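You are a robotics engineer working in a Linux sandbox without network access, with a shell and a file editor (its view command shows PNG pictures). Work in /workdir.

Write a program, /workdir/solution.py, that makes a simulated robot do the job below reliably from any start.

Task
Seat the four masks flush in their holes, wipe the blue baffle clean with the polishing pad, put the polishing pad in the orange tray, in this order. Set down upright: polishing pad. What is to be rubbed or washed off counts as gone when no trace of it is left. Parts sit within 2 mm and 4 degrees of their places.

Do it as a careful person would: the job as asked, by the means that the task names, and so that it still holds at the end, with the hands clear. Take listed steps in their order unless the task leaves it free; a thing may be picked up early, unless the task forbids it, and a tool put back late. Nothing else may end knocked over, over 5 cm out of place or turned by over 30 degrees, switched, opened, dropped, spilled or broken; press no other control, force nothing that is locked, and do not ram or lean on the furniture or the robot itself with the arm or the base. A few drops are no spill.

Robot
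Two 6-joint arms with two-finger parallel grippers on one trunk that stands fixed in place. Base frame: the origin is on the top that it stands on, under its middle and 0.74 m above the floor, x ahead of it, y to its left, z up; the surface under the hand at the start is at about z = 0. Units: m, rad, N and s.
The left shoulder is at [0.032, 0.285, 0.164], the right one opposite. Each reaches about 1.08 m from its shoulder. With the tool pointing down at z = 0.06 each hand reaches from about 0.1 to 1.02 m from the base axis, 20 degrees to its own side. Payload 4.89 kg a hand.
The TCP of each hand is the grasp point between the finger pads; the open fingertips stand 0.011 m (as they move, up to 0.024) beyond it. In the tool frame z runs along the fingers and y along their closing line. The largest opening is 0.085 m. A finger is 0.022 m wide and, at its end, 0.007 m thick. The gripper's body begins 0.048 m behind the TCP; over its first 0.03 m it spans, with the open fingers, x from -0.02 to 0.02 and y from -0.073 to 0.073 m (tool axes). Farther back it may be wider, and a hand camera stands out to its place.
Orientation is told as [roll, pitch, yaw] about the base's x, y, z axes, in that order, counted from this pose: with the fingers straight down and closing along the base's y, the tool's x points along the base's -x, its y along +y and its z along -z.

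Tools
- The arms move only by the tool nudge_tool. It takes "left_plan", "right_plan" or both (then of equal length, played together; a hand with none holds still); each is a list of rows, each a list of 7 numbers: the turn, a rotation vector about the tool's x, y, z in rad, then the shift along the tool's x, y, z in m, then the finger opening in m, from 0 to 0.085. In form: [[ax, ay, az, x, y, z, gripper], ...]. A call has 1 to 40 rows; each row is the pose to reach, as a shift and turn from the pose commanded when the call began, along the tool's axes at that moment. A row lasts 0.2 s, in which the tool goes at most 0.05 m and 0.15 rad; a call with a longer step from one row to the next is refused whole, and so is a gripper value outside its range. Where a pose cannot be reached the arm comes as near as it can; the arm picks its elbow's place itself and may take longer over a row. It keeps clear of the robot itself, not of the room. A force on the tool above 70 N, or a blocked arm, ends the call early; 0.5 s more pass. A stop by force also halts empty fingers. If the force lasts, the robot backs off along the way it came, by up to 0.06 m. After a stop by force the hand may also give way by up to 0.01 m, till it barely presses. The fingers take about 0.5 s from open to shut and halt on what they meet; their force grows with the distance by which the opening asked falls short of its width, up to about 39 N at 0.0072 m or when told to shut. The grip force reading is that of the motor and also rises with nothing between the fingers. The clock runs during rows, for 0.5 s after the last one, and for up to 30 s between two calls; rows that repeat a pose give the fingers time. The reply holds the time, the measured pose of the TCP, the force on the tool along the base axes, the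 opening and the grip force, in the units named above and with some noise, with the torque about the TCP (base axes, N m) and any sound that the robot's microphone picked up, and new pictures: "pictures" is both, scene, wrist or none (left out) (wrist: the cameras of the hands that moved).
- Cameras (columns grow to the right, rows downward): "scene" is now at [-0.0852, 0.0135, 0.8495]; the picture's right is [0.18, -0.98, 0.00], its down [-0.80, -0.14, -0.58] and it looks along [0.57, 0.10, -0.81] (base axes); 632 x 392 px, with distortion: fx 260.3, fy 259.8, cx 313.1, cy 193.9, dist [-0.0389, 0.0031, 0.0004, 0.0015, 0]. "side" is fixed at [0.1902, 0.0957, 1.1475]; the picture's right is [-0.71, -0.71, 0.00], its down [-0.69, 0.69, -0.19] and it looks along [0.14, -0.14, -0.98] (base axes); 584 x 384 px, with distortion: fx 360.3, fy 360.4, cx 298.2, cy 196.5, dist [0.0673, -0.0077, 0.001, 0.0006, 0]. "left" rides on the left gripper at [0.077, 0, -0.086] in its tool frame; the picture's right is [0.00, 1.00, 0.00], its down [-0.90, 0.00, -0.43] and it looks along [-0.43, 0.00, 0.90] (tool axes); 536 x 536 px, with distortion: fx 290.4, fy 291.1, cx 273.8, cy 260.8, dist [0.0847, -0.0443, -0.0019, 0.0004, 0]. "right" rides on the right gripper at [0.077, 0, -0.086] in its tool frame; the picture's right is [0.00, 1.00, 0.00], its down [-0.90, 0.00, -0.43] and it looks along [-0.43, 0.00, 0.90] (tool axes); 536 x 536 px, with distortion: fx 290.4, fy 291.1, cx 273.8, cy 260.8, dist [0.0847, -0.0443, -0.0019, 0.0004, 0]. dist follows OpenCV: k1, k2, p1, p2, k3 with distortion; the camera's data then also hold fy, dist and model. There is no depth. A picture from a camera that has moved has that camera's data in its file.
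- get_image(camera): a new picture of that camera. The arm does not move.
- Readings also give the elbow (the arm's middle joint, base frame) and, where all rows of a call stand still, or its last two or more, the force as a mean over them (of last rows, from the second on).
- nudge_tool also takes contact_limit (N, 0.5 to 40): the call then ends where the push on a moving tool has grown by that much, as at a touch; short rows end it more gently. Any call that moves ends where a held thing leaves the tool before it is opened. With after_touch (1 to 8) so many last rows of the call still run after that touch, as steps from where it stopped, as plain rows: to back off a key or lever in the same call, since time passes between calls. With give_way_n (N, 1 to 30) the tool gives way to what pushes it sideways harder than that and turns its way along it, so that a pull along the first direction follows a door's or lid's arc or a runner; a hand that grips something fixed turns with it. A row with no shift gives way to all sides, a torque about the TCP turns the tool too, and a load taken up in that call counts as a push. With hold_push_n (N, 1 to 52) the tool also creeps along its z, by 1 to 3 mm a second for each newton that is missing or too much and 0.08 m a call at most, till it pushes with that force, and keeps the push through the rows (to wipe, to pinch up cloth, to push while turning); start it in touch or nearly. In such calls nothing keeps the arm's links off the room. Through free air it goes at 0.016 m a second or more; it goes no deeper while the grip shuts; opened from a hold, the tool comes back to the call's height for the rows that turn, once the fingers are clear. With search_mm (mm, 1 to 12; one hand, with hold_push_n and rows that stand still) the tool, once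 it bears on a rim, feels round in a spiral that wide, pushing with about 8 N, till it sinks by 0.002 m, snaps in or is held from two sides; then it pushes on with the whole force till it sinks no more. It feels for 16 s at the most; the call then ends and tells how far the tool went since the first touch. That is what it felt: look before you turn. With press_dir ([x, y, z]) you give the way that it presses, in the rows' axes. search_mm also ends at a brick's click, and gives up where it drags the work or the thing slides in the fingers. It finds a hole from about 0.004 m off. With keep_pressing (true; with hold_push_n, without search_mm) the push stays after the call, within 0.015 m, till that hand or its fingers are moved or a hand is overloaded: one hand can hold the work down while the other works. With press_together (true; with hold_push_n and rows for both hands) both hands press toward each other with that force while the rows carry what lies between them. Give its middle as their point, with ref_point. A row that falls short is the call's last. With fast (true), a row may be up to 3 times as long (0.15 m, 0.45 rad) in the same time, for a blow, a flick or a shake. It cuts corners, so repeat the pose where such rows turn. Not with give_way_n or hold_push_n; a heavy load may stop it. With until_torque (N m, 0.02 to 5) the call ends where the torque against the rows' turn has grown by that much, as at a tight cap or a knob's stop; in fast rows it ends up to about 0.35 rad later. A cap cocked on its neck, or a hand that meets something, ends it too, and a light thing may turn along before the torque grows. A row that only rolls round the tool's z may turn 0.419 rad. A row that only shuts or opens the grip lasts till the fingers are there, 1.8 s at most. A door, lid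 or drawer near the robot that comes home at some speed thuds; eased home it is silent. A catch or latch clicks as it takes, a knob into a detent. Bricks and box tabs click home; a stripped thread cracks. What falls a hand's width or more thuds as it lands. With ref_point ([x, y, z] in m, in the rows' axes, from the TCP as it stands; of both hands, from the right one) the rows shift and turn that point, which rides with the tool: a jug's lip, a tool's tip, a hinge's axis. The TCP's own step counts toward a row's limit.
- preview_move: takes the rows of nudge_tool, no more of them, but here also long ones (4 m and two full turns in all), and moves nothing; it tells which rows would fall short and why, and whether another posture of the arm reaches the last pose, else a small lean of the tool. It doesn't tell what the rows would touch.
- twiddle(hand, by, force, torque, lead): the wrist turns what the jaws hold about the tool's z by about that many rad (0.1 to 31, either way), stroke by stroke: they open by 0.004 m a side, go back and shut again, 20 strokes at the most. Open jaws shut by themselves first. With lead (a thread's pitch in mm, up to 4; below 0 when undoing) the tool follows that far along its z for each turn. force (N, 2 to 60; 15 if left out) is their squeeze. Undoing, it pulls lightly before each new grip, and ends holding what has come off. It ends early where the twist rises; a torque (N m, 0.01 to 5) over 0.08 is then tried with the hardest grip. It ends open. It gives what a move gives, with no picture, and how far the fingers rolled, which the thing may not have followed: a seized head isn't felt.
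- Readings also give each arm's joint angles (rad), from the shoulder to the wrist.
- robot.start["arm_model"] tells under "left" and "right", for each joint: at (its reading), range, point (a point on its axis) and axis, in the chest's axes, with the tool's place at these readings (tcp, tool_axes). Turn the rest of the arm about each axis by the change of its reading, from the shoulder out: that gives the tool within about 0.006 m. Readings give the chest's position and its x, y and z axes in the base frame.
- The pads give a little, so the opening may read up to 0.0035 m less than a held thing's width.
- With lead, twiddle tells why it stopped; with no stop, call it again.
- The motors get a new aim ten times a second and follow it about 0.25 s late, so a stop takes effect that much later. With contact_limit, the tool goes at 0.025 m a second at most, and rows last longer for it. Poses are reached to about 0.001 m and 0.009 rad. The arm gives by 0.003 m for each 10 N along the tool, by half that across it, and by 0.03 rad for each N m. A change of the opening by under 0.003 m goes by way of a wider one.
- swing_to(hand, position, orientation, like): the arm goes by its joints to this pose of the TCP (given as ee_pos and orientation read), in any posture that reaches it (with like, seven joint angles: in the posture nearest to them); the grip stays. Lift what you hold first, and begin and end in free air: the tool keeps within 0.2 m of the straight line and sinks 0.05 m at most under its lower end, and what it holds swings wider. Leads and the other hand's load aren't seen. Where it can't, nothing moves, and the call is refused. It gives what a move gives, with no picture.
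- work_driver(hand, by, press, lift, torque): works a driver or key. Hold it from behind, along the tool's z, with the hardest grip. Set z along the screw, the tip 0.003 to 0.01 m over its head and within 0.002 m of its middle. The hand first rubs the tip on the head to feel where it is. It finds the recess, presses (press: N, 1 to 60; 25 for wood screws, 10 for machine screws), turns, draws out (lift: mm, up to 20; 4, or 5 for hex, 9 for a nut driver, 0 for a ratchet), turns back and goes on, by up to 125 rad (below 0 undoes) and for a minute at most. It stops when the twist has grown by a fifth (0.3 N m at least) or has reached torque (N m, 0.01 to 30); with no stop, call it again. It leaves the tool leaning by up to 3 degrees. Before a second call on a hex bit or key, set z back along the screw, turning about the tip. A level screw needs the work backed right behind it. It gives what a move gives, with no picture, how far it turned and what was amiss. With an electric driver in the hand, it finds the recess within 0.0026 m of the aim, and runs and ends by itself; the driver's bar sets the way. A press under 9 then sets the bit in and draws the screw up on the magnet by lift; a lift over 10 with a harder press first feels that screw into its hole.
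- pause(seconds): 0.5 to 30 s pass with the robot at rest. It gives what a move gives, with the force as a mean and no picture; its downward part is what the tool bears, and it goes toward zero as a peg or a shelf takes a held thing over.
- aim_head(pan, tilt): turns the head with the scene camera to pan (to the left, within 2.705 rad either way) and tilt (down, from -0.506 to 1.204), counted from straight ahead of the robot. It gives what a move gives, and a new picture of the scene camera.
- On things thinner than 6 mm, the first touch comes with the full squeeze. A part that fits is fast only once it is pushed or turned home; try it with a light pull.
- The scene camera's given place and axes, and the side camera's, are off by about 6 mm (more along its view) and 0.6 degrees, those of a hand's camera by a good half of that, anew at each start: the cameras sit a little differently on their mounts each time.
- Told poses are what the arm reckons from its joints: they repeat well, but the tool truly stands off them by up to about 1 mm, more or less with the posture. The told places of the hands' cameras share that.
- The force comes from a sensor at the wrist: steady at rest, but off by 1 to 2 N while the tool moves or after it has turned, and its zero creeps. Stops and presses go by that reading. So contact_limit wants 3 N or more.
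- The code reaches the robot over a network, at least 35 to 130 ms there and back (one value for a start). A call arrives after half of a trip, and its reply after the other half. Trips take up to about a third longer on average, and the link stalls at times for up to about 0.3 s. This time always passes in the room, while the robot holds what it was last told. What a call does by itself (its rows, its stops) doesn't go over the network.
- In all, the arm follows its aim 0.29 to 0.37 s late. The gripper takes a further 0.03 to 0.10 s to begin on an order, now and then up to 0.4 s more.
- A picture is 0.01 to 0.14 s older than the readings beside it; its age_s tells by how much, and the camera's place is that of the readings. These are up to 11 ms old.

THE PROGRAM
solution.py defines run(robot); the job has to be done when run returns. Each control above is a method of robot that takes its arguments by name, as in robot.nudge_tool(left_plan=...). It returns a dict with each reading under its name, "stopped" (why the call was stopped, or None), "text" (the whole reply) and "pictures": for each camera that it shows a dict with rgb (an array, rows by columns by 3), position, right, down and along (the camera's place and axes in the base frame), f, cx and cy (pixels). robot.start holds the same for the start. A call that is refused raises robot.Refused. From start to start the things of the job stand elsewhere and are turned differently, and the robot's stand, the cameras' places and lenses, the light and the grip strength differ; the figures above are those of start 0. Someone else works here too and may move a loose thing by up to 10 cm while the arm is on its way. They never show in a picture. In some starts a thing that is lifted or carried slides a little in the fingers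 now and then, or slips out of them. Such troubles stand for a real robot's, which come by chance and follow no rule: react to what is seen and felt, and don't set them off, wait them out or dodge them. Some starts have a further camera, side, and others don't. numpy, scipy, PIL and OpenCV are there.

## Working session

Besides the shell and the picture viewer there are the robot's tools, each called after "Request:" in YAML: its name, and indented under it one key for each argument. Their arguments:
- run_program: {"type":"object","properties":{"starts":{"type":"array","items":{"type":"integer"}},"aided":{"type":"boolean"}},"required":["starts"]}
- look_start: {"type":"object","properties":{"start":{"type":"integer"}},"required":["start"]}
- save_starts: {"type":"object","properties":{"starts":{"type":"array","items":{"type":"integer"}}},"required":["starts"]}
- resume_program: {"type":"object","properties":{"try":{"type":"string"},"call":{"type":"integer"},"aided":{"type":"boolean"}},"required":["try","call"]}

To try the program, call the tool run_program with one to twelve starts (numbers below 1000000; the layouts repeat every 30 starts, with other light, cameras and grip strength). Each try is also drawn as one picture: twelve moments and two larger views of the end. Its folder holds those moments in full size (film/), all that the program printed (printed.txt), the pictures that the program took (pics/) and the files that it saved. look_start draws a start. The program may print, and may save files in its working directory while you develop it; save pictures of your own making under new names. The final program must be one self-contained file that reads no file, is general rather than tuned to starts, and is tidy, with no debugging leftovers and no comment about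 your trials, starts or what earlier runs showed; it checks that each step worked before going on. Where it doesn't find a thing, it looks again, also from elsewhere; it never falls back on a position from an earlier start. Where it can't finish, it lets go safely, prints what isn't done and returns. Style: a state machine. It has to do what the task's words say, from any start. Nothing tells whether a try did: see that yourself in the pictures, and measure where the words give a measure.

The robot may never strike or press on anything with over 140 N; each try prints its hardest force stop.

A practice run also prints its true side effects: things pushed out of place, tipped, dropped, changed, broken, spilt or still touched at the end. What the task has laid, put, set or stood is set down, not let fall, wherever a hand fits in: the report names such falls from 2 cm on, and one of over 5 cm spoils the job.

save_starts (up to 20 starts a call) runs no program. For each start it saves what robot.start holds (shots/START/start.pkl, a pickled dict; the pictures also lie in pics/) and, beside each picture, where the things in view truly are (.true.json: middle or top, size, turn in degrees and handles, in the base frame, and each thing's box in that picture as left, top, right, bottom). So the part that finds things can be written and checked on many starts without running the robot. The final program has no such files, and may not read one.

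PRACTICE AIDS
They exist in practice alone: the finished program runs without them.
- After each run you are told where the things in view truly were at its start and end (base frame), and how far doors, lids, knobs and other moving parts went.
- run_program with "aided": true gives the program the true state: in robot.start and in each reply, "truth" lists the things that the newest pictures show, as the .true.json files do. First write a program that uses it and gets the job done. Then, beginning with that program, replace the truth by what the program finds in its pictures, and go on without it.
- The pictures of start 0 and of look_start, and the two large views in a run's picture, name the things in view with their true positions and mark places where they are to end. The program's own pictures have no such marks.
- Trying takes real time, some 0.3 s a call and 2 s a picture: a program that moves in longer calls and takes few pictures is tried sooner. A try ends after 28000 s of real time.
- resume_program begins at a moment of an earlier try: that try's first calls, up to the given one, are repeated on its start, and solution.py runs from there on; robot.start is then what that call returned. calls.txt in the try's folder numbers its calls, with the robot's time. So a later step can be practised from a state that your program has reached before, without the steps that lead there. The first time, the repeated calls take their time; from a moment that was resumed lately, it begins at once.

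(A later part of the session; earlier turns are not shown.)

View /workdir/v/a.png

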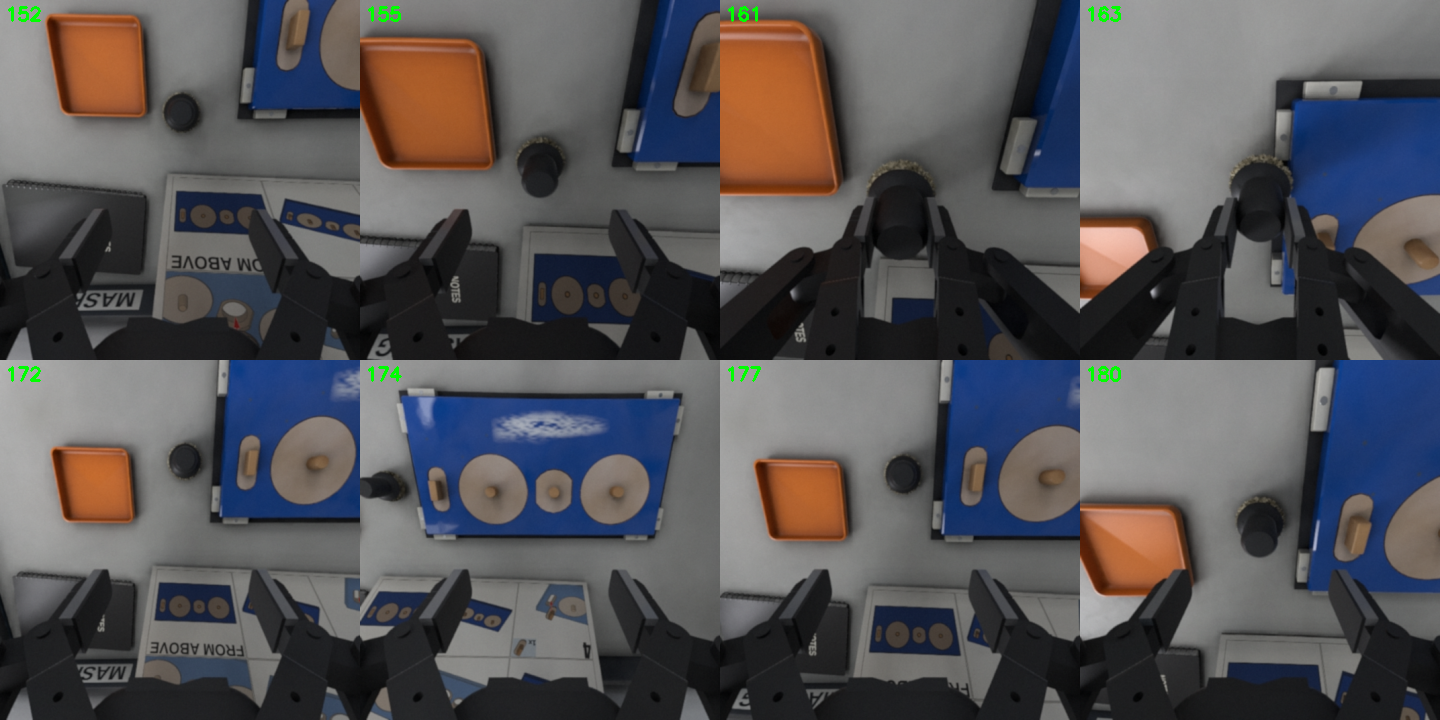

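Request:
run_program:
  starts: [20022,61,79,113]

```text
start 20022: the program ran to its end; ended at 412 s after 187 calls; force stops 0; side effects: none; picture: runs/027_start20022/film.png
truly, at the start (base frame, m): woofer mask middle [0.244, 0.383, 0.014], turned -116.0 degrees; woofer mask middle [0.435, 0.378, 0.014], turned -59.0 degrees; tweeter mask middle [0.24, -0.255, 0.014], turned -55.0 degrees; port mask middle [0.191, -0.38, 0.013], turned -105.0 degrees; polishing pad middle [0.371, -0.26, 0.03], turned -76.0 degrees; blue baffle middle [0.302, 0.035, 0.014], turned -90.0 degrees; orange tray top [0.365, -0.37, 0.004], turned -90.0 degrees; leaflet middle [0.58, -0.027, 0.133], turned -98.0 degrees; notebook middle [0.6, -0.435, 0.007], turned -6.0 degrees; orange tray middle [0.365, -0.37, 0.009], turned -90.0 degrees; pen pot middle [0.61, 0.535, 0.049], turned -90.0 degrees
truly, at the end (base frame, m): woofer mask middle [0.331, -0.048, 0.031], turned -116.0 degrees; woofer mask middle [0.33, 0.162, 0.031], turned -59.0 degrees; tweeter mask middle [0.331, 0.057, 0.031], turned -90.0 degrees; port mask middle [0.33, -0.14, 0.03], turned -90.0 degrees; polishing pad middle [0.363, -0.37, 0.034], turned -121.0 degrees; blue baffle middle [0.302, 0.035, 0.014], turned -90.0 degrees; orange tray top [0.365, -0.37, 0.004], turned -90.0 degrees; orange tray middle [0.365, -0.37, 0.009], turned -90.0 degrees; pen pot middle [0.61, 0.535, 0.049], turned -90.0 degrees; notebook middle [0.6, -0.435, 0.007], turned -6.0 degrees
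Done: masks seated, baffle clean, pad upright in the tray.

start 61: the program ran to its end; ended at 439 s after 192 calls; force stops 0; side effects: none; picture: runs/027_start61/film.png
truly, at the start (base frame, m): woofer mask middle [0.211, 0.387, 0.014], turned -95.0 degrees; woofer mask middle [0.462, 0.364, 0.014], turned -83.0 degrees; tweeter mask middle [0.199, -0.26, 0.014], turned -49.0 degrees; port mask middle [0.237, -0.369, 0.013], turned -98.0 degrees; polishing pad middle [0.369, -0.239, 0.03], turned -86.0 degrees; blue baffle middle [0.302, 0.035, 0.014], turned -90.0 degrees; orange tray top [0.365, -0.37, 0.004], turned -90.0 degrees; leaflet middle [0.556, -0.005, 0.133], turned -85.0 degrees; notebook middle [0.6, -0.435, 0.007], turned -6.0 degrees; orange tray middle [0.365, -0.37, 0.009], turned -90.0 degrees
truly, at the end (base frame, m): woofer mask middle [0.33, -0.049, 0.031], turned -94.0 degrees; woofer mask middle [0.33, 0.161, 0.031], turned -82.0 degrees; tweeter mask middle [0.331, 0.056, 0.031], turned -90.0 degrees; port mask middle [0.33, -0.141, 0.03], turned -90.0 degrees; polishing pad middle [0.366, -0.369, 0.034], turned -132.0 degrees; blue baffle middle [0.302, 0.035, 0.014], turned -90.0 degrees; orange tray top [0.365, -0.37, 0.004], turned -90.0 degrees; orange tray middle [0.365, -0.37, 0.009], turned -90.0 degrees; pen pot middle [0.61, 0.535, 0.049], turned -90.0 degrees; notebook middle [0.6, -0.435, 0.007], turned -6.0 degrees
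the woofer mask is not where it was seen; looking again
the port mask bears on the rim; feeling for the hole
Done: masks seated, baffle clean, pad upright in the tray.

start 79: the program ran to its end; ended at 439 s after 198 calls; force stops 0; side effects: none; picture: runs/027_start79/film.png
truly, at the start (base frame, m): woofer mask middle [0.234, 0.389, 0.014], turned -124.0 degrees; woofer mask middle [0.455, 0.379, 0.014], turned -78.0 degrees; tweeter mask middle [0.251, -0.255, 0.014], turned -59.0 degrees; port mask middle [0.156, -0.266, 0.013], turned -148.0 degrees; polishing pad middle [0.414, -0.268, 0.03], turned -94.0 degrees; blue baffle middle [0.302, 0.035, 0.014], turned -90.0 degrees; orange tray top [0.365, -0.37, 0.004], turned -90.0 degrees; leaflet middle [0.607, -0.083, 0.133], turned -92.0 degrees; orange tray middle [0.365, -0.37, 0.009], turned -90.0 degrees; notebook middle [0.6, -0.435, 0.007], turned -6.0 degrees
truly, at the end (base frame, m): woofer mask middle [0.33, -0.049, 0.031], turned -125.0 degrees; woofer mask middle [0.33, 0.162, 0.031], turned -76.0 degrees; tweeter mask middle [0.33, 0.056, 0.031], turned -90.0 degrees; port mask middle [0.33, -0.141, 0.03], turned -90.0 degrees; polishing pad middle [0.364, -0.37, 0.034], turned -108.0 degrees; blue baffle middle [0.302, 0.034, 0.014], turned -90.0 degrees; orange tray top [0.365, -0.37, 0.004], turned -90.0 degrees; orange tray middle [0.365, -0.37, 0.009], turned -90.0 degrees; pen pot middle [0.61, 0.535, 0.049], turned -90.0 degrees; notebook middle [0.6, -0.435, 0.007], turned -6.0 degrees
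grip: the fingers did not shut on the woofer mask
the port mask bears on the rim; feeling for the hole
Done: masks seated, baffle clean, pad upright in the tray.

start 113: the program ran to its end; ended at 450 s after 207 calls; force stops 0; side effects: none; picture: runs/027_start113/film.png
truly, at the start (base frame, m): woofer mask middle [0.222, 0.376, 0.014], turned -114.0 degrees; woofer mask middle [0.393, 0.374, 0.014], turned -82.0 degrees; tweeter mask middle [0.219, -0.261, 0.014], turned -59.0 degrees; port mask middle [0.185, -0.372, 0.013], turned -95.0 degrees; polishing pad middle [0.397, -0.246, 0.03], turned -90.0 degrees; blue baffle middle [0.302, 0.035, 0.014], turned -90.0 degrees; orange tray top [0.365, -0.37, 0.004], turned -90.0 degrees; leaflet middle [0.596, 0.082, 0.133], turned -89.0 degrees; orange tray middle [0.365, -0.37, 0.009], turned -90.0 degrees; notebook middle [0.6, -0.435, 0.007], turned -6.0 degrees; pen pot middle [0.61, 0.535, 0.049], turned -90.0 degrees
truly, at the end (base frame, m): woofer mask middle [0.33, -0.048, 0.031], turned -110.0 degrees; woofer mask middle [0.329, 0.162, 0.031], turned -75.0 degrees; tweeter mask middle [0.33, 0.058, 0.031], turned -90.0 degrees; port mask middle [0.33, -0.14, 0.03], turned -90.0 degrees; polishing pad middle [0.363, -0.369, 0.034], turned -105.0 degrees; blue baffle middle [0.302, 0.035, 0.014], turned -90.0 degrees; orange tray top [0.365, -0.37, 0.004], turned -90.0 degrees; orange tray middle [0.365, -0.37, 0.009], turned -90.0 degrees; pen pot middle [0.61, 0.535, 0.049], turned -90.0 degrees; notebook middle [0.6, -0.435, 0.007], turned -6.0 degrees
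carry: the woofer mask has left the fingers
Done: masks seated, baffle clean, pad upright in the tray.
```

Request:
run_program:
  starts: [40014,41125,42236,43347,44458,45569,46680,47791,48902,50013]

```text
start 40014: the program ran to its end; ended at 423 s after 189 calls; force stops 0; side effects: none; picture: runs/028_start40014/film.png
truly, at the start (base frame, m): woofer mask middle [0.202, 0.363, 0.014], turned -101.0 degrees; woofer mask middle [0.399, 0.398, 0.014], turned -88.0 degrees; tweeter mask middle [0.24, -0.255, 0.014], turned -55.0 degrees; port mask middle [0.102, -0.246, 0.013], turned -112.0 degrees; polishing pad middle [0.417, -0.247, 0.03], turned -68.0 degrees; blue baffle middle [0.302, 0.035, 0.014], turned -90.0 degrees; orange tray top [0.365, -0.37, 0.004], turned -90.0 degrees; leaflet middle [0.579, 0.058, 0.133], turned -92.0 degrees; notebook middle [0.6, -0.435, 0.007], turned -6.0 degrees; orange tray middle [0.365, -0.37, 0.009], turned -90.0 degrees
truly, at the end (base frame, m): woofer mask middle [0.329, -0.049, 0.031], turned -101.0 degrees; woofer mask middle [0.33, 0.161, 0.031], turned -88.0 degrees; tweeter mask middle [0.331, 0.056, 0.031], turned -90.0 degrees; port mask middle [0.33, -0.141, 0.03], turned -90.0 degrees; polishing pad middle [0.365, -0.369, 0.034], turned -99.0 degrees; blue baffle middle [0.302, 0.034, 0.014], turned -90.0 degrees; orange tray top [0.365, -0.37, 0.004], turned -90.0 degrees; orange tray middle [0.365, -0.37, 0.009], turned -90.0 degrees; pen pot middle [0.61, 0.535, 0.049], turned -90.0 degrees; notebook middle [0.6, -0.435, 0.007], turned -6.0 degrees
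the port mask bears on the rim; feeling for the hole
Done: masks seated, baffle clean, pad upright in the tray.

start 41125: the program ran to its end; ended at 406 s after 185 calls; force stops 0; side effects: none; picture: runs/028_start41125/film.png
truly, at the start (base frame, m): woofer mask middle [0.188, 0.359, 0.014], turned -82.0 degrees; woofer mask middle [0.527, 0.32, 0.014], turned -79.0 degrees; tweeter mask middle [0.197, -0.259, 0.014], turned -61.0 degrees; port mask middle [0.231, -0.378, 0.013], turned -110.0 degrees; polishing pad middle [0.378, -0.253, 0.03], turned -88.0 degrees; blue baffle middle [0.302, 0.035, 0.014], turned -90.0 degrees; orange tray top [0.365, -0.37, 0.004], turned -90.0 degrees; leaflet middle [0.562, 0.02, 0.133], turned -89.0 degrees; orange tray middle [0.365, -0.37, 0.009], turned -90.0 degrees; notebook middle [0.6, -0.435, 0.007], turned -6.0 degrees; pen pot middle [0.61, 0.535, 0.049], turned -90.0 degrees
truly, at the end (base frame, m): woofer mask middle [0.33, -0.048, 0.031], turned -82.0 degrees; woofer mask middle [0.331, 0.162, 0.031], turned -75.0 degrees; tweeter mask middle [0.33, 0.057, 0.031], turned -90.0 degrees; port mask middle [0.331, -0.14, 0.03], turned -90.0 degrees; polishing pad middle [0.364, -0.366, 0.034], turned -134.0 degrees; blue baffle middle [0.302, 0.035, 0.014], turned -90.0 degrees; orange tray top [0.365, -0.37, 0.004], turned -90.0 degrees; orange tray middle [0.365, -0.37, 0.009], turned -90.0 degrees; pen pot middle [0.61, 0.535, 0.049], turned -90.0 degrees; notebook middle [0.6, -0.435, 0.007], turned -6.0 degrees
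Done: masks seated, baffle clean, pad upright in the tray.

start 42236: the program ran to its end; ended at 448 s after 192 calls; force stops 0; side effects: none; picture: runs/028_start42236/film.png
truly, at the start (base frame, m): woofer mask middle [0.221, 0.358, 0.014], turned -62.0 degrees; woofer mask middle [0.486, 0.35, 0.014], turned -113.0 degrees; tweeter mask middle [0.204, -0.254, 0.014], turned -61.0 degrees; port mask middle [0.182, -0.363, 0.013], turned -97.0 degrees; polishing pad middle [0.43, -0.232, 0.03], turned -83.0 degrees; blue baffle middle [0.302, 0.035, 0.014], turned -90.0 degrees; orange tray top [0.365, -0.37, 0.004], turned -90.0 degrees; leaflet middle [0.599, 0.025, 0.133], turned -89.0 degrees; orange tray middle [0.365, -0.37, 0.009], turned -90.0 degrees; notebook middle [0.6, -0.435, 0.007], turned -6.0 degrees
truly, at the end (base frame, m): woofer mask middle [0.33, -0.048, 0.031], turned -62.0 degrees; woofer mask middle [0.33, 0.162, 0.031], turned -112.0 degrees; tweeter mask middle [0.329, 0.057, 0.031], turned -90.0 degrees; port mask middle [0.33, -0.14, 0.03], turned -90.0 degrees; polishing pad middle [0.364, -0.371, 0.034], turned -83.0 degrees; blue baffle middle [0.302, 0.035, 0.014], turned -90.0 degrees; orange tray top [0.365, -0.37, 0.004], turned -90.0 degrees; orange tray middle [0.365, -0.37, 0.009], turned -90.0 degrees; pen pot middle [0.61, 0.535, 0.049], turned -90.0 degrees; notebook middle [0.6, -0.435, 0.007], turned -6.0 degrees
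grip: the fingers did not shut on the tweeter mask
the tweeter mask bears on the rim; feeling for the hole
Done: masks seated, baffle clean, pad upright in the tray.

start 43347: the program ran to its end; ended at 434 s after 190 calls; force stops 0; side effects: none; picture: runs/028_start43347/film.png
truly, at the start (base frame, m): woofer mask middle [0.201, 0.346, 0.014], turned -67.0 degrees; woofer mask middle [0.453, 0.382, 0.014], turned -113.0 degrees; tweeter mask middle [0.213, -0.255, 0.014], turned -52.0 degrees; port mask middle [0.333, -0.254, 0.013], turned -113.0 degrees; polishing pad middle [0.448, -0.229, 0.03], turned -87.0 degrees; blue baffle middle [0.302, 0.035, 0.014], turned -90.0 degrees; orange tray top [0.365, -0.37, 0.004], turned -90.0 degrees; leaflet middle [0.578, 0.037, 0.133], turned -83.0 degrees; notebook middle [0.6, -0.435, 0.007], turned -6.0 degrees; pen pot middle [0.61, 0.535, 0.049], turned -90.0 degrees; orange tray middle [0.365, -0.37, 0.009], turned -90.0 degrees
truly, at the end (base frame, m): woofer mask middle [0.33, -0.048, 0.031], turned -68.0 degrees; woofer mask middle [0.33, 0.162, 0.031], turned -112.0 degrees; tweeter mask middle [0.33, 0.057, 0.031], turned -90.0 degrees; port mask middle [0.33, -0.14, 0.03], turned -90.0 degrees; polishing pad middle [0.363, -0.37, 0.034], turned -81.0 degrees; blue baffle middle [0.302, 0.035, 0.014], turned -90.0 degrees; orange tray top [0.365, -0.37, 0.004], turned -90.0 degrees; orange tray middle [0.365, -0.37, 0.009], turned -90.0 degrees; pen pot middle [0.61, 0.535, 0.049], turned -90.0 degrees; notebook middle [0.6, -0.435, 0.007], turned -6.0 degrees
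the woofer mask is not where it was seen; looking again
Done: masks seated, baffle clean, pad upright in the tray.

start 44458: the program ran to its end; ended at 420 s after 181 calls; force stops 0; side effects: none; picture: runs/028_start44458/film.png
truly, at the start (base frame, m): woofer mask middle [0.243, 0.363, 0.014], turned -79.0 degrees; woofer mask middle [0.46, 0.38, 0.014], turned -105.0 degrees; tweeter mask middle [0.239, -0.271, 0.014], turned -82.0 degrees; port mask middle [0.206, -0.38, 0.013], turned -113.0 degrees; polishing pad middle [0.382, -0.267, 0.03], turned -86.0 degrees; blue baffle middle [0.302, 0.035, 0.014], turned -90.0 degrees; orange tray top [0.365, -0.37, 0.004], turned -90.0 degrees; leaflet middle [0.573, -0.085, 0.133], turned -85.0 degrees; orange tray middle [0.365, -0.37, 0.009], turned -90.0 degrees; notebook middle [0.6, -0.435, 0.007], turned -6.0 degrees
truly, at the end (base frame, m): woofer mask middle [0.33, -0.048, 0.031], turned -78.0 degrees; woofer mask middle [0.33, 0.163, 0.031], turned -105.0 degrees; tweeter mask middle [0.331, 0.057, 0.031], turned -89.0 degrees; port mask middle [0.33, -0.139, 0.03], turned -90.0 degrees; polishing pad middle [0.363, -0.371, 0.034], turned -85.0 degrees; blue baffle middle [0.302, 0.035, 0.014], turned -90.0 degrees; orange tray top [0.365, -0.37, 0.004], turned -90.0 degrees; orange tray middle [0.365, -0.37, 0.009], turned -90.0 degrees; pen pot middle [0.61, 0.535, 0.049], turned -90.0 degrees; notebook middle [0.6, -0.435, 0.007], turned -6.0 degrees; leaflet middle [0.573, -0.085, 0.133], turned -85.0 degrees
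Done: masks seated, baffle clean, pad upright in the tray.

start 45569: the program ran to its end; ended at 440 s after 192 calls; force stops 0; side effects: none; picture: runs/028_start45569/film.png
truly, at the start (base frame, m): woofer mask middle [0.244, 0.389, 0.014], turned -110.0 degrees; woofer mask middle [0.406, 0.364, 0.014], turned -108.0 degrees; tweeter mask middle [0.223, -0.257, 0.014], turned -59.0 degrees; port mask middle [0.177, -0.368, 0.013], turned -140.0 degrees; polishing pad middle [0.438, -0.239, 0.03], turned -61.0 degrees; blue baffle middle [0.302, 0.035, 0.014], turned -90.0 degrees; orange tray top [0.365, -0.37, 0.004], turned -90.0 degrees; leaflet middle [0.576, 0.061, 0.133], turned -92.0 degrees; notebook middle [0.6, -0.435, 0.007], turned -6.0 degrees; orange tray middle [0.365, -0.37, 0.009], turned -90.0 degrees
truly, at the end (base frame, m): woofer mask middle [0.331, -0.048, 0.031], turned -109.0 degrees; woofer mask middle [0.33, 0.162, 0.031], turned -107.0 degrees; tweeter mask middle [0.33, 0.057, 0.031], turned -90.0 degrees; port mask middle [0.33, -0.14, 0.03], turned -90.0 degrees; polishing pad middle [0.363, -0.369, 0.034], turned -71.0 degrees; blue baffle middle [0.302, 0.035, 0.014], turned -90.0 degrees; orange tray top [0.365, -0.37, 0.004], turned -90.0 degrees; orange tray middle [0.365, -0.37, 0.009], turned -90.0 degrees; pen pot middle [0.61, 0.535, 0.049], turned -90.0 degrees; notebook middle [0.6, -0.435, 0.007], turned -6.0 degrees
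grip: the fingers did not shut on the tweeter mask
Done: masks seated, baffle clean, pad upright in the tray.

start 46680: the program ran to its end; ended at 429 s after 181 calls; force stops 0; side effects: none; picture: runs/028_start46680/film.png
truly, at the start (base frame, m): woofer mask middle [0.248, 0.39, 0.014], turned -125.0 degrees; woofer mask middle [0.499, 0.349, 0.014], turned -75.0 degrees; tweeter mask middle [0.24, -0.255, 0.014], turned -55.0 degrees; port mask middle [0.242, -0.384, 0.013], turned -115.0 degrees; polishing pad middle [0.354, -0.255, 0.03], turned -96.0 degrees; blue baffle middle [0.302, 0.035, 0.014], turned -90.0 degrees; orange tray top [0.365, -0.37, 0.004], turned -90.0 degrees; leaflet middle [0.555, 0.031, 0.133], turned -87.0 degrees; orange tray middle [0.365, -0.37, 0.009], turned -90.0 degrees; notebook middle [0.6, -0.435, 0.007], turned -6.0 degrees
truly, at the end (base frame, m): woofer mask middle [0.33, -0.048, 0.031], turned -126.0 degrees; woofer mask middle [0.331, 0.162, 0.031], turned -75.0 degrees; tweeter mask middle [0.33, 0.057, 0.031], turned -90.0 degrees; port mask middle [0.329, -0.139, 0.03], turned -89.0 degrees; polishing pad middle [0.364, -0.368, 0.034], turned -96.0 degrees; blue baffle middle [0.302, 0.035, 0.014], turned -90.0 degrees; orange tray top [0.365, -0.37, 0.004], turned -90.0 degrees; orange tray middle [0.365, -0.37, 0.009], turned -90.0 degrees; pen pot middle [0.61, 0.535, 0.049], turned -90.0 degrees; notebook middle [0.6, -0.435, 0.007], turned -6.0 degrees
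the port mask bears on the rim; feeling for the hole
Done: masks seated, baffle clean, pad upright in the tray.

start 47791: the program ran to its end; ended at 416 s after 183 calls; force stops 0; side effects: none; picture: runs/028_start47791/film.png
truly, at the start (base frame, m): woofer mask middle [0.211, 0.388, 0.014], turned -95.0 degrees; woofer mask middle [0.462, 0.365, 0.014], turned -83.0 degrees; tweeter mask middle [0.199, -0.26, 0.014], turned -49.0 degrees; port mask middle [0.237, -0.369, 0.013], turned -98.0 degrees; polishing pad middle [0.369, -0.239, 0.03], turned -86.0 degrees; blue baffle middle [0.302, 0.035, 0.014], turned -90.0 degrees; orange tray top [0.365, -0.37, 0.004], turned -90.0 degrees; notebook middle [0.6, -0.435, 0.007], turned -6.0 degrees; pen pot middle [0.61, 0.535, 0.049], turned -90.0 degrees; leaflet middle [0.556, -0.005, 0.133], turned -85.0 degrees; orange tray middle [0.365, -0.37, 0.009], turned -90.0 degrees
truly, at the end (base frame, m): woofer mask middle [0.33, -0.047, 0.031], turned -92.0 degrees; woofer mask middle [0.33, 0.162, 0.031], turned -82.0 degrees; tweeter mask middle [0.33, 0.057, 0.031], turned -90.0 degrees; port mask middle [0.331, -0.139, 0.03], turned -90.0 degrees; polishing pad middle [0.365, -0.369, 0.034], turned -135.0 degrees; blue baffle middle [0.302, 0.035, 0.014], turned -90.0 degrees; orange tray top [0.365, -0.37, 0.004], turned -90.0 degrees; orange tray middle [0.365, -0.37, 0.009], turned -90.0 degrees; pen pot middle [0.61, 0.535, 0.049], turned -90.0 degrees; notebook middle [0.6, -0.435, 0.007], turned -6.0 degrees
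the woofer mask bears on the rim; feeling for the hole
Done: masks seated, baffle clean, pad upright in the tray.

start 48902: the program ran to its end; ended at 411 s after 179 calls; force stops 0; side effects: none; picture: runs/028_start48902/film.png
truly, at the start (base frame, m): woofer mask middle [0.188, 0.361, 0.014], turned -90.0 degrees; woofer mask middle [0.538, 0.322, 0.014], turned -111.0 degrees; tweeter mask middle [0.225, -0.252, 0.014], turned -57.0 degrees; port mask middle [0.118, -0.241, 0.013], turned -85.0 degrees; polishing pad middle [0.397, -0.259, 0.03], turned -103.0 degrees; blue baffle middle [0.302, 0.035, 0.014], turned -90.0 degrees; orange tray top [0.365, -0.37, 0.004], turned -90.0 degrees; leaflet middle [0.567, -0.076, 0.133], turned -92.0 degrees; notebook middle [0.6, -0.435, 0.007], turned -6.0 degrees; orange tray middle [0.365, -0.37, 0.009], turned -90.0 degrees; pen pot middle [0.61, 0.535, 0.049], turned -90.0 degrees
truly, at the end (base frame, m): woofer mask middle [0.33, -0.048, 0.031], turned -90.0 degrees; woofer mask middle [0.331, 0.162, 0.031], turned -110.0 degrees; tweeter mask middle [0.331, 0.057, 0.031], turned -90.0 degrees; port mask middle [0.33, -0.14, 0.03], turned -90.0 degrees; polishing pad middle [0.365, -0.368, 0.034], turned -103.0 degrees; blue baffle middle [0.302, 0.035, 0.014], turned -90.0 degrees; orange tray top [0.365, -0.37, 0.004], turned -90.0 degrees; orange tray middle [0.365, -0.37, 0.009], turned -90.0 degrees; pen pot middle [0.61, 0.535, 0.049], turned -90.0 degrees; notebook middle [0.6, -0.435, 0.007], turned -6.0 degrees
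Done: masks seated, baffle clean, pad upright in the tray.

start 50013: the program ran to its end; ended at 421 s after 187 calls; force stops 0; side effects: none; picture: runs/028_start50013/film.png
truly, at the start (base frame, m): woofer mask middle [0.191, 0.346, 0.014], turned -75.0 degrees; woofer mask middle [0.357, 0.347, 0.014], turned -89.0 degrees; tweeter mask middle [0.271, -0.252, 0.014], turned -53.0 degrees; port mask middle [0.138, -0.245, 0.013], turned -139.0 degrees; polishing pad middle [0.388, -0.253, 0.03], turned -117.0 degrees; blue baffle middle [0.302, 0.035, 0.014], turned -90.0 degrees; orange tray top [0.365, -0.37, 0.004], turned -90.0 degrees; leaflet middle [0.593, 0.066, 0.133], turned -94.0 degrees; orange tray middle [0.365, -0.37, 0.009], turned -90.0 degrees; notebook middle [0.6, -0.435, 0.007], turned -6.0 degrees; pen pot middle [0.61, 0.535, 0.049], turned -90.0 degrees
truly, at the end (base frame, m): woofer mask middle [0.33, 0.162, 0.031], turned -74.0 degrees; woofer mask middle [0.33, -0.049, 0.031], turned -89.0 degrees; tweeter mask middle [0.33, 0.057, 0.031], turned -90.0 degrees; port mask middle [0.33, -0.14, 0.03], turned -90.0 degrees; polishing pad middle [0.364, -0.367, 0.034], turned -163.0 degrees; blue baffle middle [0.302, 0.035, 0.014], turned -90.0 degrees; orange tray top [0.365, -0.37, 0.004], turned -90.0 degrees; orange tray middle [0.365, -0.37, 0.009], turned -90.0 degrees; pen pot middle [0.61, 0.535, 0.049], turned -90.0 degrees; notebook middle [0.6, -0.435, 0.007], turned -6.0 degrees
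Done: masks seated, baffle clean, pad upright in the tray.
```

Request:
run_program:
  starts: [51124,52235,53346,54457,55568,56679,57790,58901,60012,61123]

```text
start 51124: the program ran to its end; ended at 501 s after 230 calls; force stops 0; side effects: none; picture: runs/029_start51124/film.png
truly, at the start (base frame, m): woofer mask middle [0.254, 0.37, 0.014], turned -78.0 degrees; woofer mask middle [0.454, 0.361, 0.014], turned -57.0 degrees; tweeter mask middle [0.247, -0.256, 0.014], turned -50.0 degrees; port mask middle [0.195, -0.375, 0.013], turned -119.0 degrees; polishing pad middle [0.378, -0.246, 0.03], turned -90.0 degrees; blue baffle middle [0.302, 0.035, 0.014], turned -90.0 degrees; orange tray top [0.365, -0.37, 0.004], turned -90.0 degrees; notebook middle [0.6, -0.435, 0.007], turned -6.0 degrees; orange tray middle [0.365, -0.37, 0.009], turned -90.0 degrees; leaflet middle [0.57, -0.008, 0.133], turned -93.0 degrees
truly, at the end (base frame, m): woofer mask middle [0.33, -0.049, 0.031], turned -78.0 degrees; woofer mask middle [0.331, 0.162, 0.031], turned -61.0 degrees; tweeter mask middle [0.33, 0.057, 0.031], turned -90.0 degrees; port mask middle [0.33, -0.14, 0.03], turned -90.0 degrees; polishing pad middle [0.362, -0.368, 0.034], turned -172.0 degrees; blue baffle middle [0.302, 0.035, 0.014], turned -90.0 degrees; orange tray top [0.365, -0.37, 0.004], turned -90.0 degrees; orange tray middle [0.365, -0.37, 0.009], turned -90.0 degrees; pen pot middle [0.61, 0.535, 0.049], turned -90.0 degrees; notebook middle [0.6, -0.435, 0.007], turned -6.0 degrees
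the woofer mask has slid in the fingers
carry: the port mask has left the fingers
wipe: the polishing pad has left the fingers
Done: masks seated, baffle clean, pad upright in the tray.

start 52235: the program ran to its end; ended at 441 s after 195 calls; force stops 0; side effects: none; picture: runs/029_start52235/film.png
truly, at the start (base frame, m): woofer mask middle [0.21, 0.362, 0.014], turned -79.0 degrees; woofer mask middle [0.492, 0.356, 0.014], turned -102.0 degrees; tweeter mask middle [0.217, -0.259, 0.014], turned -53.0 degrees; port mask middle [0.115, -0.245, 0.013], turned -104.0 degrees; polishing pad middle [0.39, -0.236, 0.03], turned -79.0 degrees; blue baffle middle [0.302, 0.035, 0.014], turned -90.0 degrees; orange tray top [0.365, -0.37, 0.004], turned -90.0 degrees; notebook middle [0.6, -0.435, 0.007], turned -6.0 degrees; leaflet middle [0.568, 0.014, 0.133], turned -85.0 degrees; orange tray middle [0.365, -0.37, 0.009], turned -90.0 degrees; pen pot middle [0.61, 0.535, 0.049], turned -90.0 degrees
truly, at the end (base frame, m): woofer mask middle [0.33, -0.048, 0.031], turned -80.0 degrees; woofer mask middle [0.33, 0.162, 0.031], turned -102.0 degrees; tweeter mask middle [0.33, 0.057, 0.031], turned -90.0 degrees; port mask middle [0.329, -0.14, 0.03], turned -89.0 degrees; polishing pad middle [0.364, -0.37, 0.034], turned -124.0 degrees; blue baffle middle [0.302, 0.035, 0.014], turned -90.0 degrees; orange tray top [0.365, -0.37, 0.004], turned -90.0 degrees; orange tray middle [0.365, -0.37, 0.009], turned -90.0 degrees; pen pot middle [0.61, 0.535, 0.049], turned -90.0 degrees; notebook middle [0.6, -0.435, 0.007], turned -6.0 degrees
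carry: the woofer mask has left the fingers
the port mask bears on the rim; feeling for the hole
Done: masks seated, baffle clean, pad upright in the tray.

start 53346: the program ran to its end; ended at 404 s after 183 calls; force stops 0; side effects: none; picture: runs/029_start53346/film.png
truly, at the start (base frame, m): woofer mask middle [0.214, 0.371, 0.014], turned -62.0 degrees; woofer mask middle [0.469, 0.378, 0.014], turned -79.0 degrees; tweeter mask middle [0.24, -0.255, 0.014], turned -55.0 degrees; port mask middle [0.212, -0.392, 0.013], turned -100.0 degrees; polishing pad middle [0.333, -0.256, 0.03], turned -91.0 degrees; blue baffle middle [0.302, 0.035, 0.014], turned -90.0 degrees; orange tray top [0.365, -0.37, 0.004], turned -90.0 degrees; leaflet middle [0.541, 0.0, 0.133], turned -89.0 degrees; notebook middle [0.6, -0.435, 0.007], turned -6.0 degrees; orange tray middle [0.365, -0.37, 0.009], turned -90.0 degrees
truly, at the end (base frame, m): woofer mask middle [0.33, -0.048, 0.031], turned -62.0 degrees; woofer mask middle [0.33, 0.162, 0.031], turned -79.0 degrees; tweeter mask middle [0.33, 0.057, 0.031], turned -90.0 degrees; port mask middle [0.331, -0.14, 0.03], turned -90.0 degrees; polishing pad middle [0.365, -0.369, 0.034], turned -105.0 degrees; blue baffle middle [0.302, 0.035, 0.014], turned -90.0 degrees; orange tray top [0.365, -0.37, 0.004], turned -90.0 degrees; orange tray middle [0.365, -0.37, 0.009], turned -90.0 degrees; pen pot middle [0.61, 0.535, 0.049], turned -90.0 degrees; notebook middle [0.6, -0.435, 0.007], turned -6.0 degrees
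Done: masks seated, baffle clean, pad upright in the tray.

start 54457: the program ran to its end; ended at 414 s after 181 calls; force stops 0; side effects: none; picture: runs/029_start54457/film.png
truly, at the start (base frame, m): woofer mask middle [0.256, 0.359, 0.014], turned -109.0 degrees; woofer mask middle [0.439, 0.343, 0.014], turned -117.0 degrees; tweeter mask middle [0.19, -0.251, 0.014], turned -80.0 degrees; port mask middle [0.239, -0.403, 0.013], turned -111.0 degrees; polishing pad middle [0.356, -0.26, 0.03], turned -90.0 degrees; blue baffle middle [0.302, 0.035, 0.014], turned -90.0 degrees; orange tray top [0.365, -0.37, 0.004], turned -90.0 degrees; leaflet middle [0.574, 0.031, 0.133], turned -87.0 degrees; notebook middle [0.6, -0.435, 0.007], turned -6.0 degrees; orange tray middle [0.365, -0.37, 0.009], turned -90.0 degrees
truly, at the end (base frame, m): woofer mask middle [0.331, -0.048, 0.031], turned -109.0 degrees; woofer mask middle [0.33, 0.162, 0.031], turned -117.0 degrees; tweeter mask middle [0.33, 0.057, 0.031], turned -89.0 degrees; port mask middle [0.33, -0.139, 0.03], turned -89.0 degrees; polishing pad middle [0.362, -0.369, 0.034], turned -90.0 degrees; blue baffle middle [0.302, 0.035, 0.014], turned -90.0 degrees; orange tray top [0.365, -0.37, 0.004], turned -90.0 degrees; orange tray middle [0.365, -0.37, 0.009], turned -90.0 degrees; pen pot middle [0.61, 0.535, 0.049], turned -90.0 degrees; notebook middle [0.6, -0.435, 0.007], turned -6.0 degrees
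the port mask bears on the rim; feeling for the hole
Done: masks seated, baffle clean, pad upright in the tray.

start 55568: the program ran to its end; ended at 387 s after 177 calls; force stops 0; side effects: none; picture: runs/029_start55568/film.png
truly, at the start (base frame, m): woofer mask middle [0.184, 0.339, 0.014], turned -85.0 degrees; woofer mask middle [0.353, 0.348, 0.014], turned -102.0 degrees; tweeter mask middle [0.208, -0.25, 0.014], turned -58.0 degrees; port mask middle [0.246, -0.367, 0.013], turned -106.0 degrees; polishing pad middle [0.38, -0.245, 0.03], turned -83.0 degrees; blue baffle middle [0.302, 0.035, 0.014], turned -90.0 degrees; orange tray top [0.365, -0.37, 0.004], turned -90.0 degrees; notebook middle [0.6, -0.435, 0.007], turned -6.0 degrees; leaflet middle [0.578, -0.036, 0.133], turned -89.0 degrees; orange tray middle [0.365, -0.37, 0.009], turned -90.0 degrees
truly, at the end (base frame, m): woofer mask middle [0.331, -0.049, 0.031], turned -84.0 degrees; woofer mask middle [0.33, 0.162, 0.031], turned -102.0 degrees; tweeter mask middle [0.331, 0.057, 0.031], turned -90.0 degrees; port mask middle [0.33, -0.14, 0.03], turned -91.0 degrees; polishing pad middle [0.364, -0.367, 0.034], turned -82.0 degrees; blue baffle middle [0.302, 0.035, 0.014], turned -90.0 degrees; orange tray top [0.365, -0.37, 0.004], turned -90.0 degrees; orange tray middle [0.365, -0.37, 0.009], turned -90.0 degrees; pen pot middle [0.61, 0.535, 0.049], turned -90.0 degrees; notebook middle [0.6, -0.435, 0.007], turned -6.0 degrees
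Done: masks seated, baffle clean, pad upright in the tray.

start 56679: the program ran to its end; ended at 423 s after 190 calls; force stops 0; side effects: none; picture: runs/029_start56679/film.png
truly, at the start (base frame, m): woofer mask middle [0.25, 0.389, 0.014], turned -79.0 degrees; woofer mask middle [0.521, 0.366, 0.014], turned -60.0 degrees; tweeter mask middle [0.238, -0.261, 0.014], turned -65.0 degrees; port mask middle [0.134, -0.241, 0.013], turned -127.0 degrees; polishing pad middle [0.422, -0.261, 0.03], turned -120.0 degrees; blue baffle middle [0.302, 0.035, 0.014], turned -90.0 degrees; orange tray top [0.365, -0.37, 0.004], turned -90.0 degrees; notebook middle [0.6, -0.435, 0.007], turned -6.0 degrees; orange tray middle [0.365, -0.37, 0.009], turned -90.0 degrees; leaflet middle [0.596, -0.046, 0.133], turned -85.0 degrees; pen pot middle [0.61, 0.535, 0.049], turned -90.0 degrees
truly, at the end (base frame, m): woofer mask middle [0.33, -0.048, 0.031], turned -79.0 degrees; woofer mask middle [0.33, 0.163, 0.031], turned -60.0 degrees; tweeter mask middle [0.331, 0.057, 0.031], turned -90.0 degrees; port mask middle [0.33, -0.14, 0.03], turned -90.0 degrees; polishing pad middle [0.363, -0.369, 0.034], turned -117.0 degrees; blue baffle middle [0.302, 0.035, 0.014], turned -90.0 degrees; orange tray top [0.365, -0.37, 0.004], turned -90.0 degrees; orange tray middle [0.365, -0.37, 0.009], turned -90.0 degrees; pen pot middle [0.61, 0.535, 0.049], turned -90.0 degrees; notebook middle [0.6, -0.435, 0.007], turned -6.0 degrees
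the polishing pad is not where it was seen; looking again
Done: masks seated, baffle clean, pad upright in the tray.

start 57790: the program ran to its end; ended at 427 s after 192 calls; force stops 0; side effects: none; picture: runs/029_start57790/film.png
truly, at the start (base frame, m): woofer mask middle [0.238, 0.373, 0.014], turned -84.0 degrees; woofer mask middle [0.483, 0.339, 0.014], turned -97.0 degrees; tweeter mask middle [0.239, -0.257, 0.014], turned -60.0 degrees; port mask middle [0.224, -0.387, 0.013], turned -102.0 degrees; polishing pad middle [0.382, -0.248, 0.03], turned -119.0 degrees; blue baffle middle [0.302, 0.035, 0.014], turned -90.0 degrees; orange tray top [0.365, -0.37, 0.004], turned -90.0 degrees; leaflet middle [0.577, -0.032, 0.133], turned -95.0 degrees; notebook middle [0.6, -0.435, 0.007], turned -6.0 degrees; orange tray middle [0.365, -0.37, 0.009], turned -90.0 degrees
truly, at the end (base frame, m): woofer mask middle [0.33, -0.048, 0.031], turned -83.0 degrees; woofer mask middle [0.33, 0.163, 0.031], turned -97.0 degrees; tweeter mask middle [0.33, 0.057, 0.031], turned -90.0 degrees; port mask middle [0.33, -0.14, 0.03], turned -90.0 degrees; polishing pad middle [0.363, -0.369, 0.034], turned -118.0 degrees; blue baffle middle [0.302, 0.035, 0.014], turned -90.0 degrees; orange tray top [0.365, -0.37, 0.004], turned -90.0 degrees; orange tray middle [0.365, -0.37, 0.009], turned -90.0 degrees; pen pot middle [0.61, 0.535, 0.049], turned -90.0 degrees; notebook middle [0.6, -0.435, 0.007], turned -6.0 degrees
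grip: the fingers did not shut on the port mask
Done: masks seated, baffle clean, pad upright in the tray.

start 58901: the program ran to its end; ended at 451 s after 203 calls; force stops 0; side effects: none; picture: runs/029_start58901/film.png
truly, at the start (base frame, m): woofer mask middle [0.241, 0.394, 0.014], turned -118.0 degrees; woofer mask middle [0.483, 0.337, 0.014], turned -96.0 degrees; tweeter mask middle [0.277, -0.255, 0.014], turned -59.0 degrees; port mask middle [0.222, -0.366, 0.013], turned -92.0 degrees; polishing pad middle [0.374, -0.238, 0.03], turned -85.0 degrees; blue baffle middle [0.302, 0.035, 0.014], turned -90.0 degrees; orange tray top [0.365, -0.37, 0.004], turned -90.0 degrees; leaflet middle [0.59, 0.035, 0.133], turned -85.0 degrees; notebook middle [0.6, -0.435, 0.007], turned -6.0 degrees; orange tray middle [0.365, -0.37, 0.009], turned -90.0 degrees
truly, at the end (base frame, m): woofer mask middle [0.33, -0.048, 0.031], turned -118.0 degrees; woofer mask middle [0.331, 0.162, 0.031], turned -93.0 degrees; tweeter mask middle [0.331, 0.058, 0.031], turned -90.0 degrees; port mask middle [0.329, -0.139, 0.03], turned -90.0 degrees; polishing pad middle [0.363, -0.367, 0.034], turned -75.0 degrees; blue baffle middle [0.302, 0.035, 0.014], turned -90.0 degrees; orange tray top [0.365, -0.37, 0.004], turned -90.0 degrees; orange tray middle [0.365, -0.37, 0.009], turned -90.0 degrees; pen pot middle [0.61, 0.535, 0.049], turned -90.0 degrees; notebook middle [0.6, -0.435, 0.007], turned -6.0 degrees
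wipe: the polishing pad met something on its way
Done: masks seated, baffle clean, pad upright in the tray.

start 60012: the program ran to its end; ended at 422 s after 193 calls; force stops 0; side effects: none; picture: runs/029_start60012/film.png
truly, at the start (base frame, m): woofer mask middle [0.244, 0.383, 0.014], turned -116.0 degrees; woofer mask middle [0.435, 0.378, 0.014], turned -59.0 degrees; tweeter mask middle [0.24, -0.255, 0.014], turned -55.0 degrees; port mask middle [0.191, -0.38, 0.013], turned -105.0 degrees; polishing pad middle [0.371, -0.26, 0.03], turned -76.0 degrees; blue baffle middle [0.302, 0.035, 0.014], turned -90.0 degrees; orange tray top [0.365, -0.37, 0.004], turned -90.0 degrees; leaflet middle [0.58, -0.027, 0.133], turned -98.0 degrees; notebook middle [0.6, -0.435, 0.007], turned -6.0 degrees; orange tray middle [0.365, -0.37, 0.009], turned -90.0 degrees
truly, at the end (base frame, m): woofer mask middle [0.33, -0.048, 0.031], turned -116.0 degrees; woofer mask middle [0.33, 0.162, 0.031], turned -59.0 degrees; tweeter mask middle [0.33, 0.057, 0.031], turned -90.0 degrees; port mask middle [0.329, -0.139, 0.03], turned -89.0 degrees; polishing pad middle [0.364, -0.369, 0.034], turned -106.0 degrees; blue baffle middle [0.302, 0.036, 0.014], turned -90.0 degrees; orange tray top [0.365, -0.37, 0.004], turned -90.0 degrees; orange tray middle [0.365, -0.37, 0.009], turned -90.0 degrees; pen pot middle [0.61, 0.535, 0.049], turned -90.0 degrees; notebook middle [0.6, -0.435, 0.007], turned -6.0 degrees
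the port mask bears on the rim; feeling for the hole
Done: masks seated, baffle clean, pad upright in the tray.

start 61123: the program ran to its end; ended at 451 s after 203 calls; force stops 0; side effects: none; picture: runs/029_start61123/film.png
truly, at the start (base frame, m): woofer mask middle [0.243, 0.383, 0.014], turned -108.0 degrees; woofer mask middle [0.447, 0.374, 0.014], turned -128.0 degrees; tweeter mask middle [0.226, -0.256, 0.014], turned -53.0 degrees; port mask middle [0.253, -0.394, 0.013], turned -104.0 degrees; polishing pad middle [0.361, -0.27, 0.03], turned -94.0 degrees; blue baffle middle [0.302, 0.035, 0.014], turned -90.0 degrees; orange tray top [0.365, -0.37, 0.004], turned -90.0 degrees; leaflet middle [0.554, -0.075, 0.133], turned -89.0 degrees; notebook middle [0.6, -0.435, 0.007], turned -6.0 degrees; orange tray middle [0.365, -0.37, 0.009], turned -90.0 degrees
truly, at the end (base frame, m): woofer mask middle [0.33, -0.049, 0.031], turned -108.0 degrees; woofer mask middle [0.33, 0.161, 0.031], turned -127.0 degrees; tweeter mask middle [0.33, 0.056, 0.031], turned -89.0 degrees; port mask middle [0.33, -0.14, 0.03], turned -90.0 degrees; polishing pad middle [0.364, -0.371, 0.034], turned -105.0 degrees; blue baffle middle [0.302, 0.035, 0.014], turned -90.0 degrees; orange tray top [0.365, -0.37, 0.004], turned -90.0 degrees; orange tray middle [0.365, -0.37, 0.009], turned -90.0 degrees; pen pot middle [0.61, 0.535, 0.049], turned -90.0 degrees; notebook middle [0.6, -0.435, 0.007], turned -6.0 degrees; leaflet middle [0.554, -0.075, 0.133], turned -89.0 degrees
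carry: the tweeter mask has left the fingers
the tweeter mask bears on the rim; feeling for the hole
Done: masks seated, baffle clean, pad upright in the tray.
```

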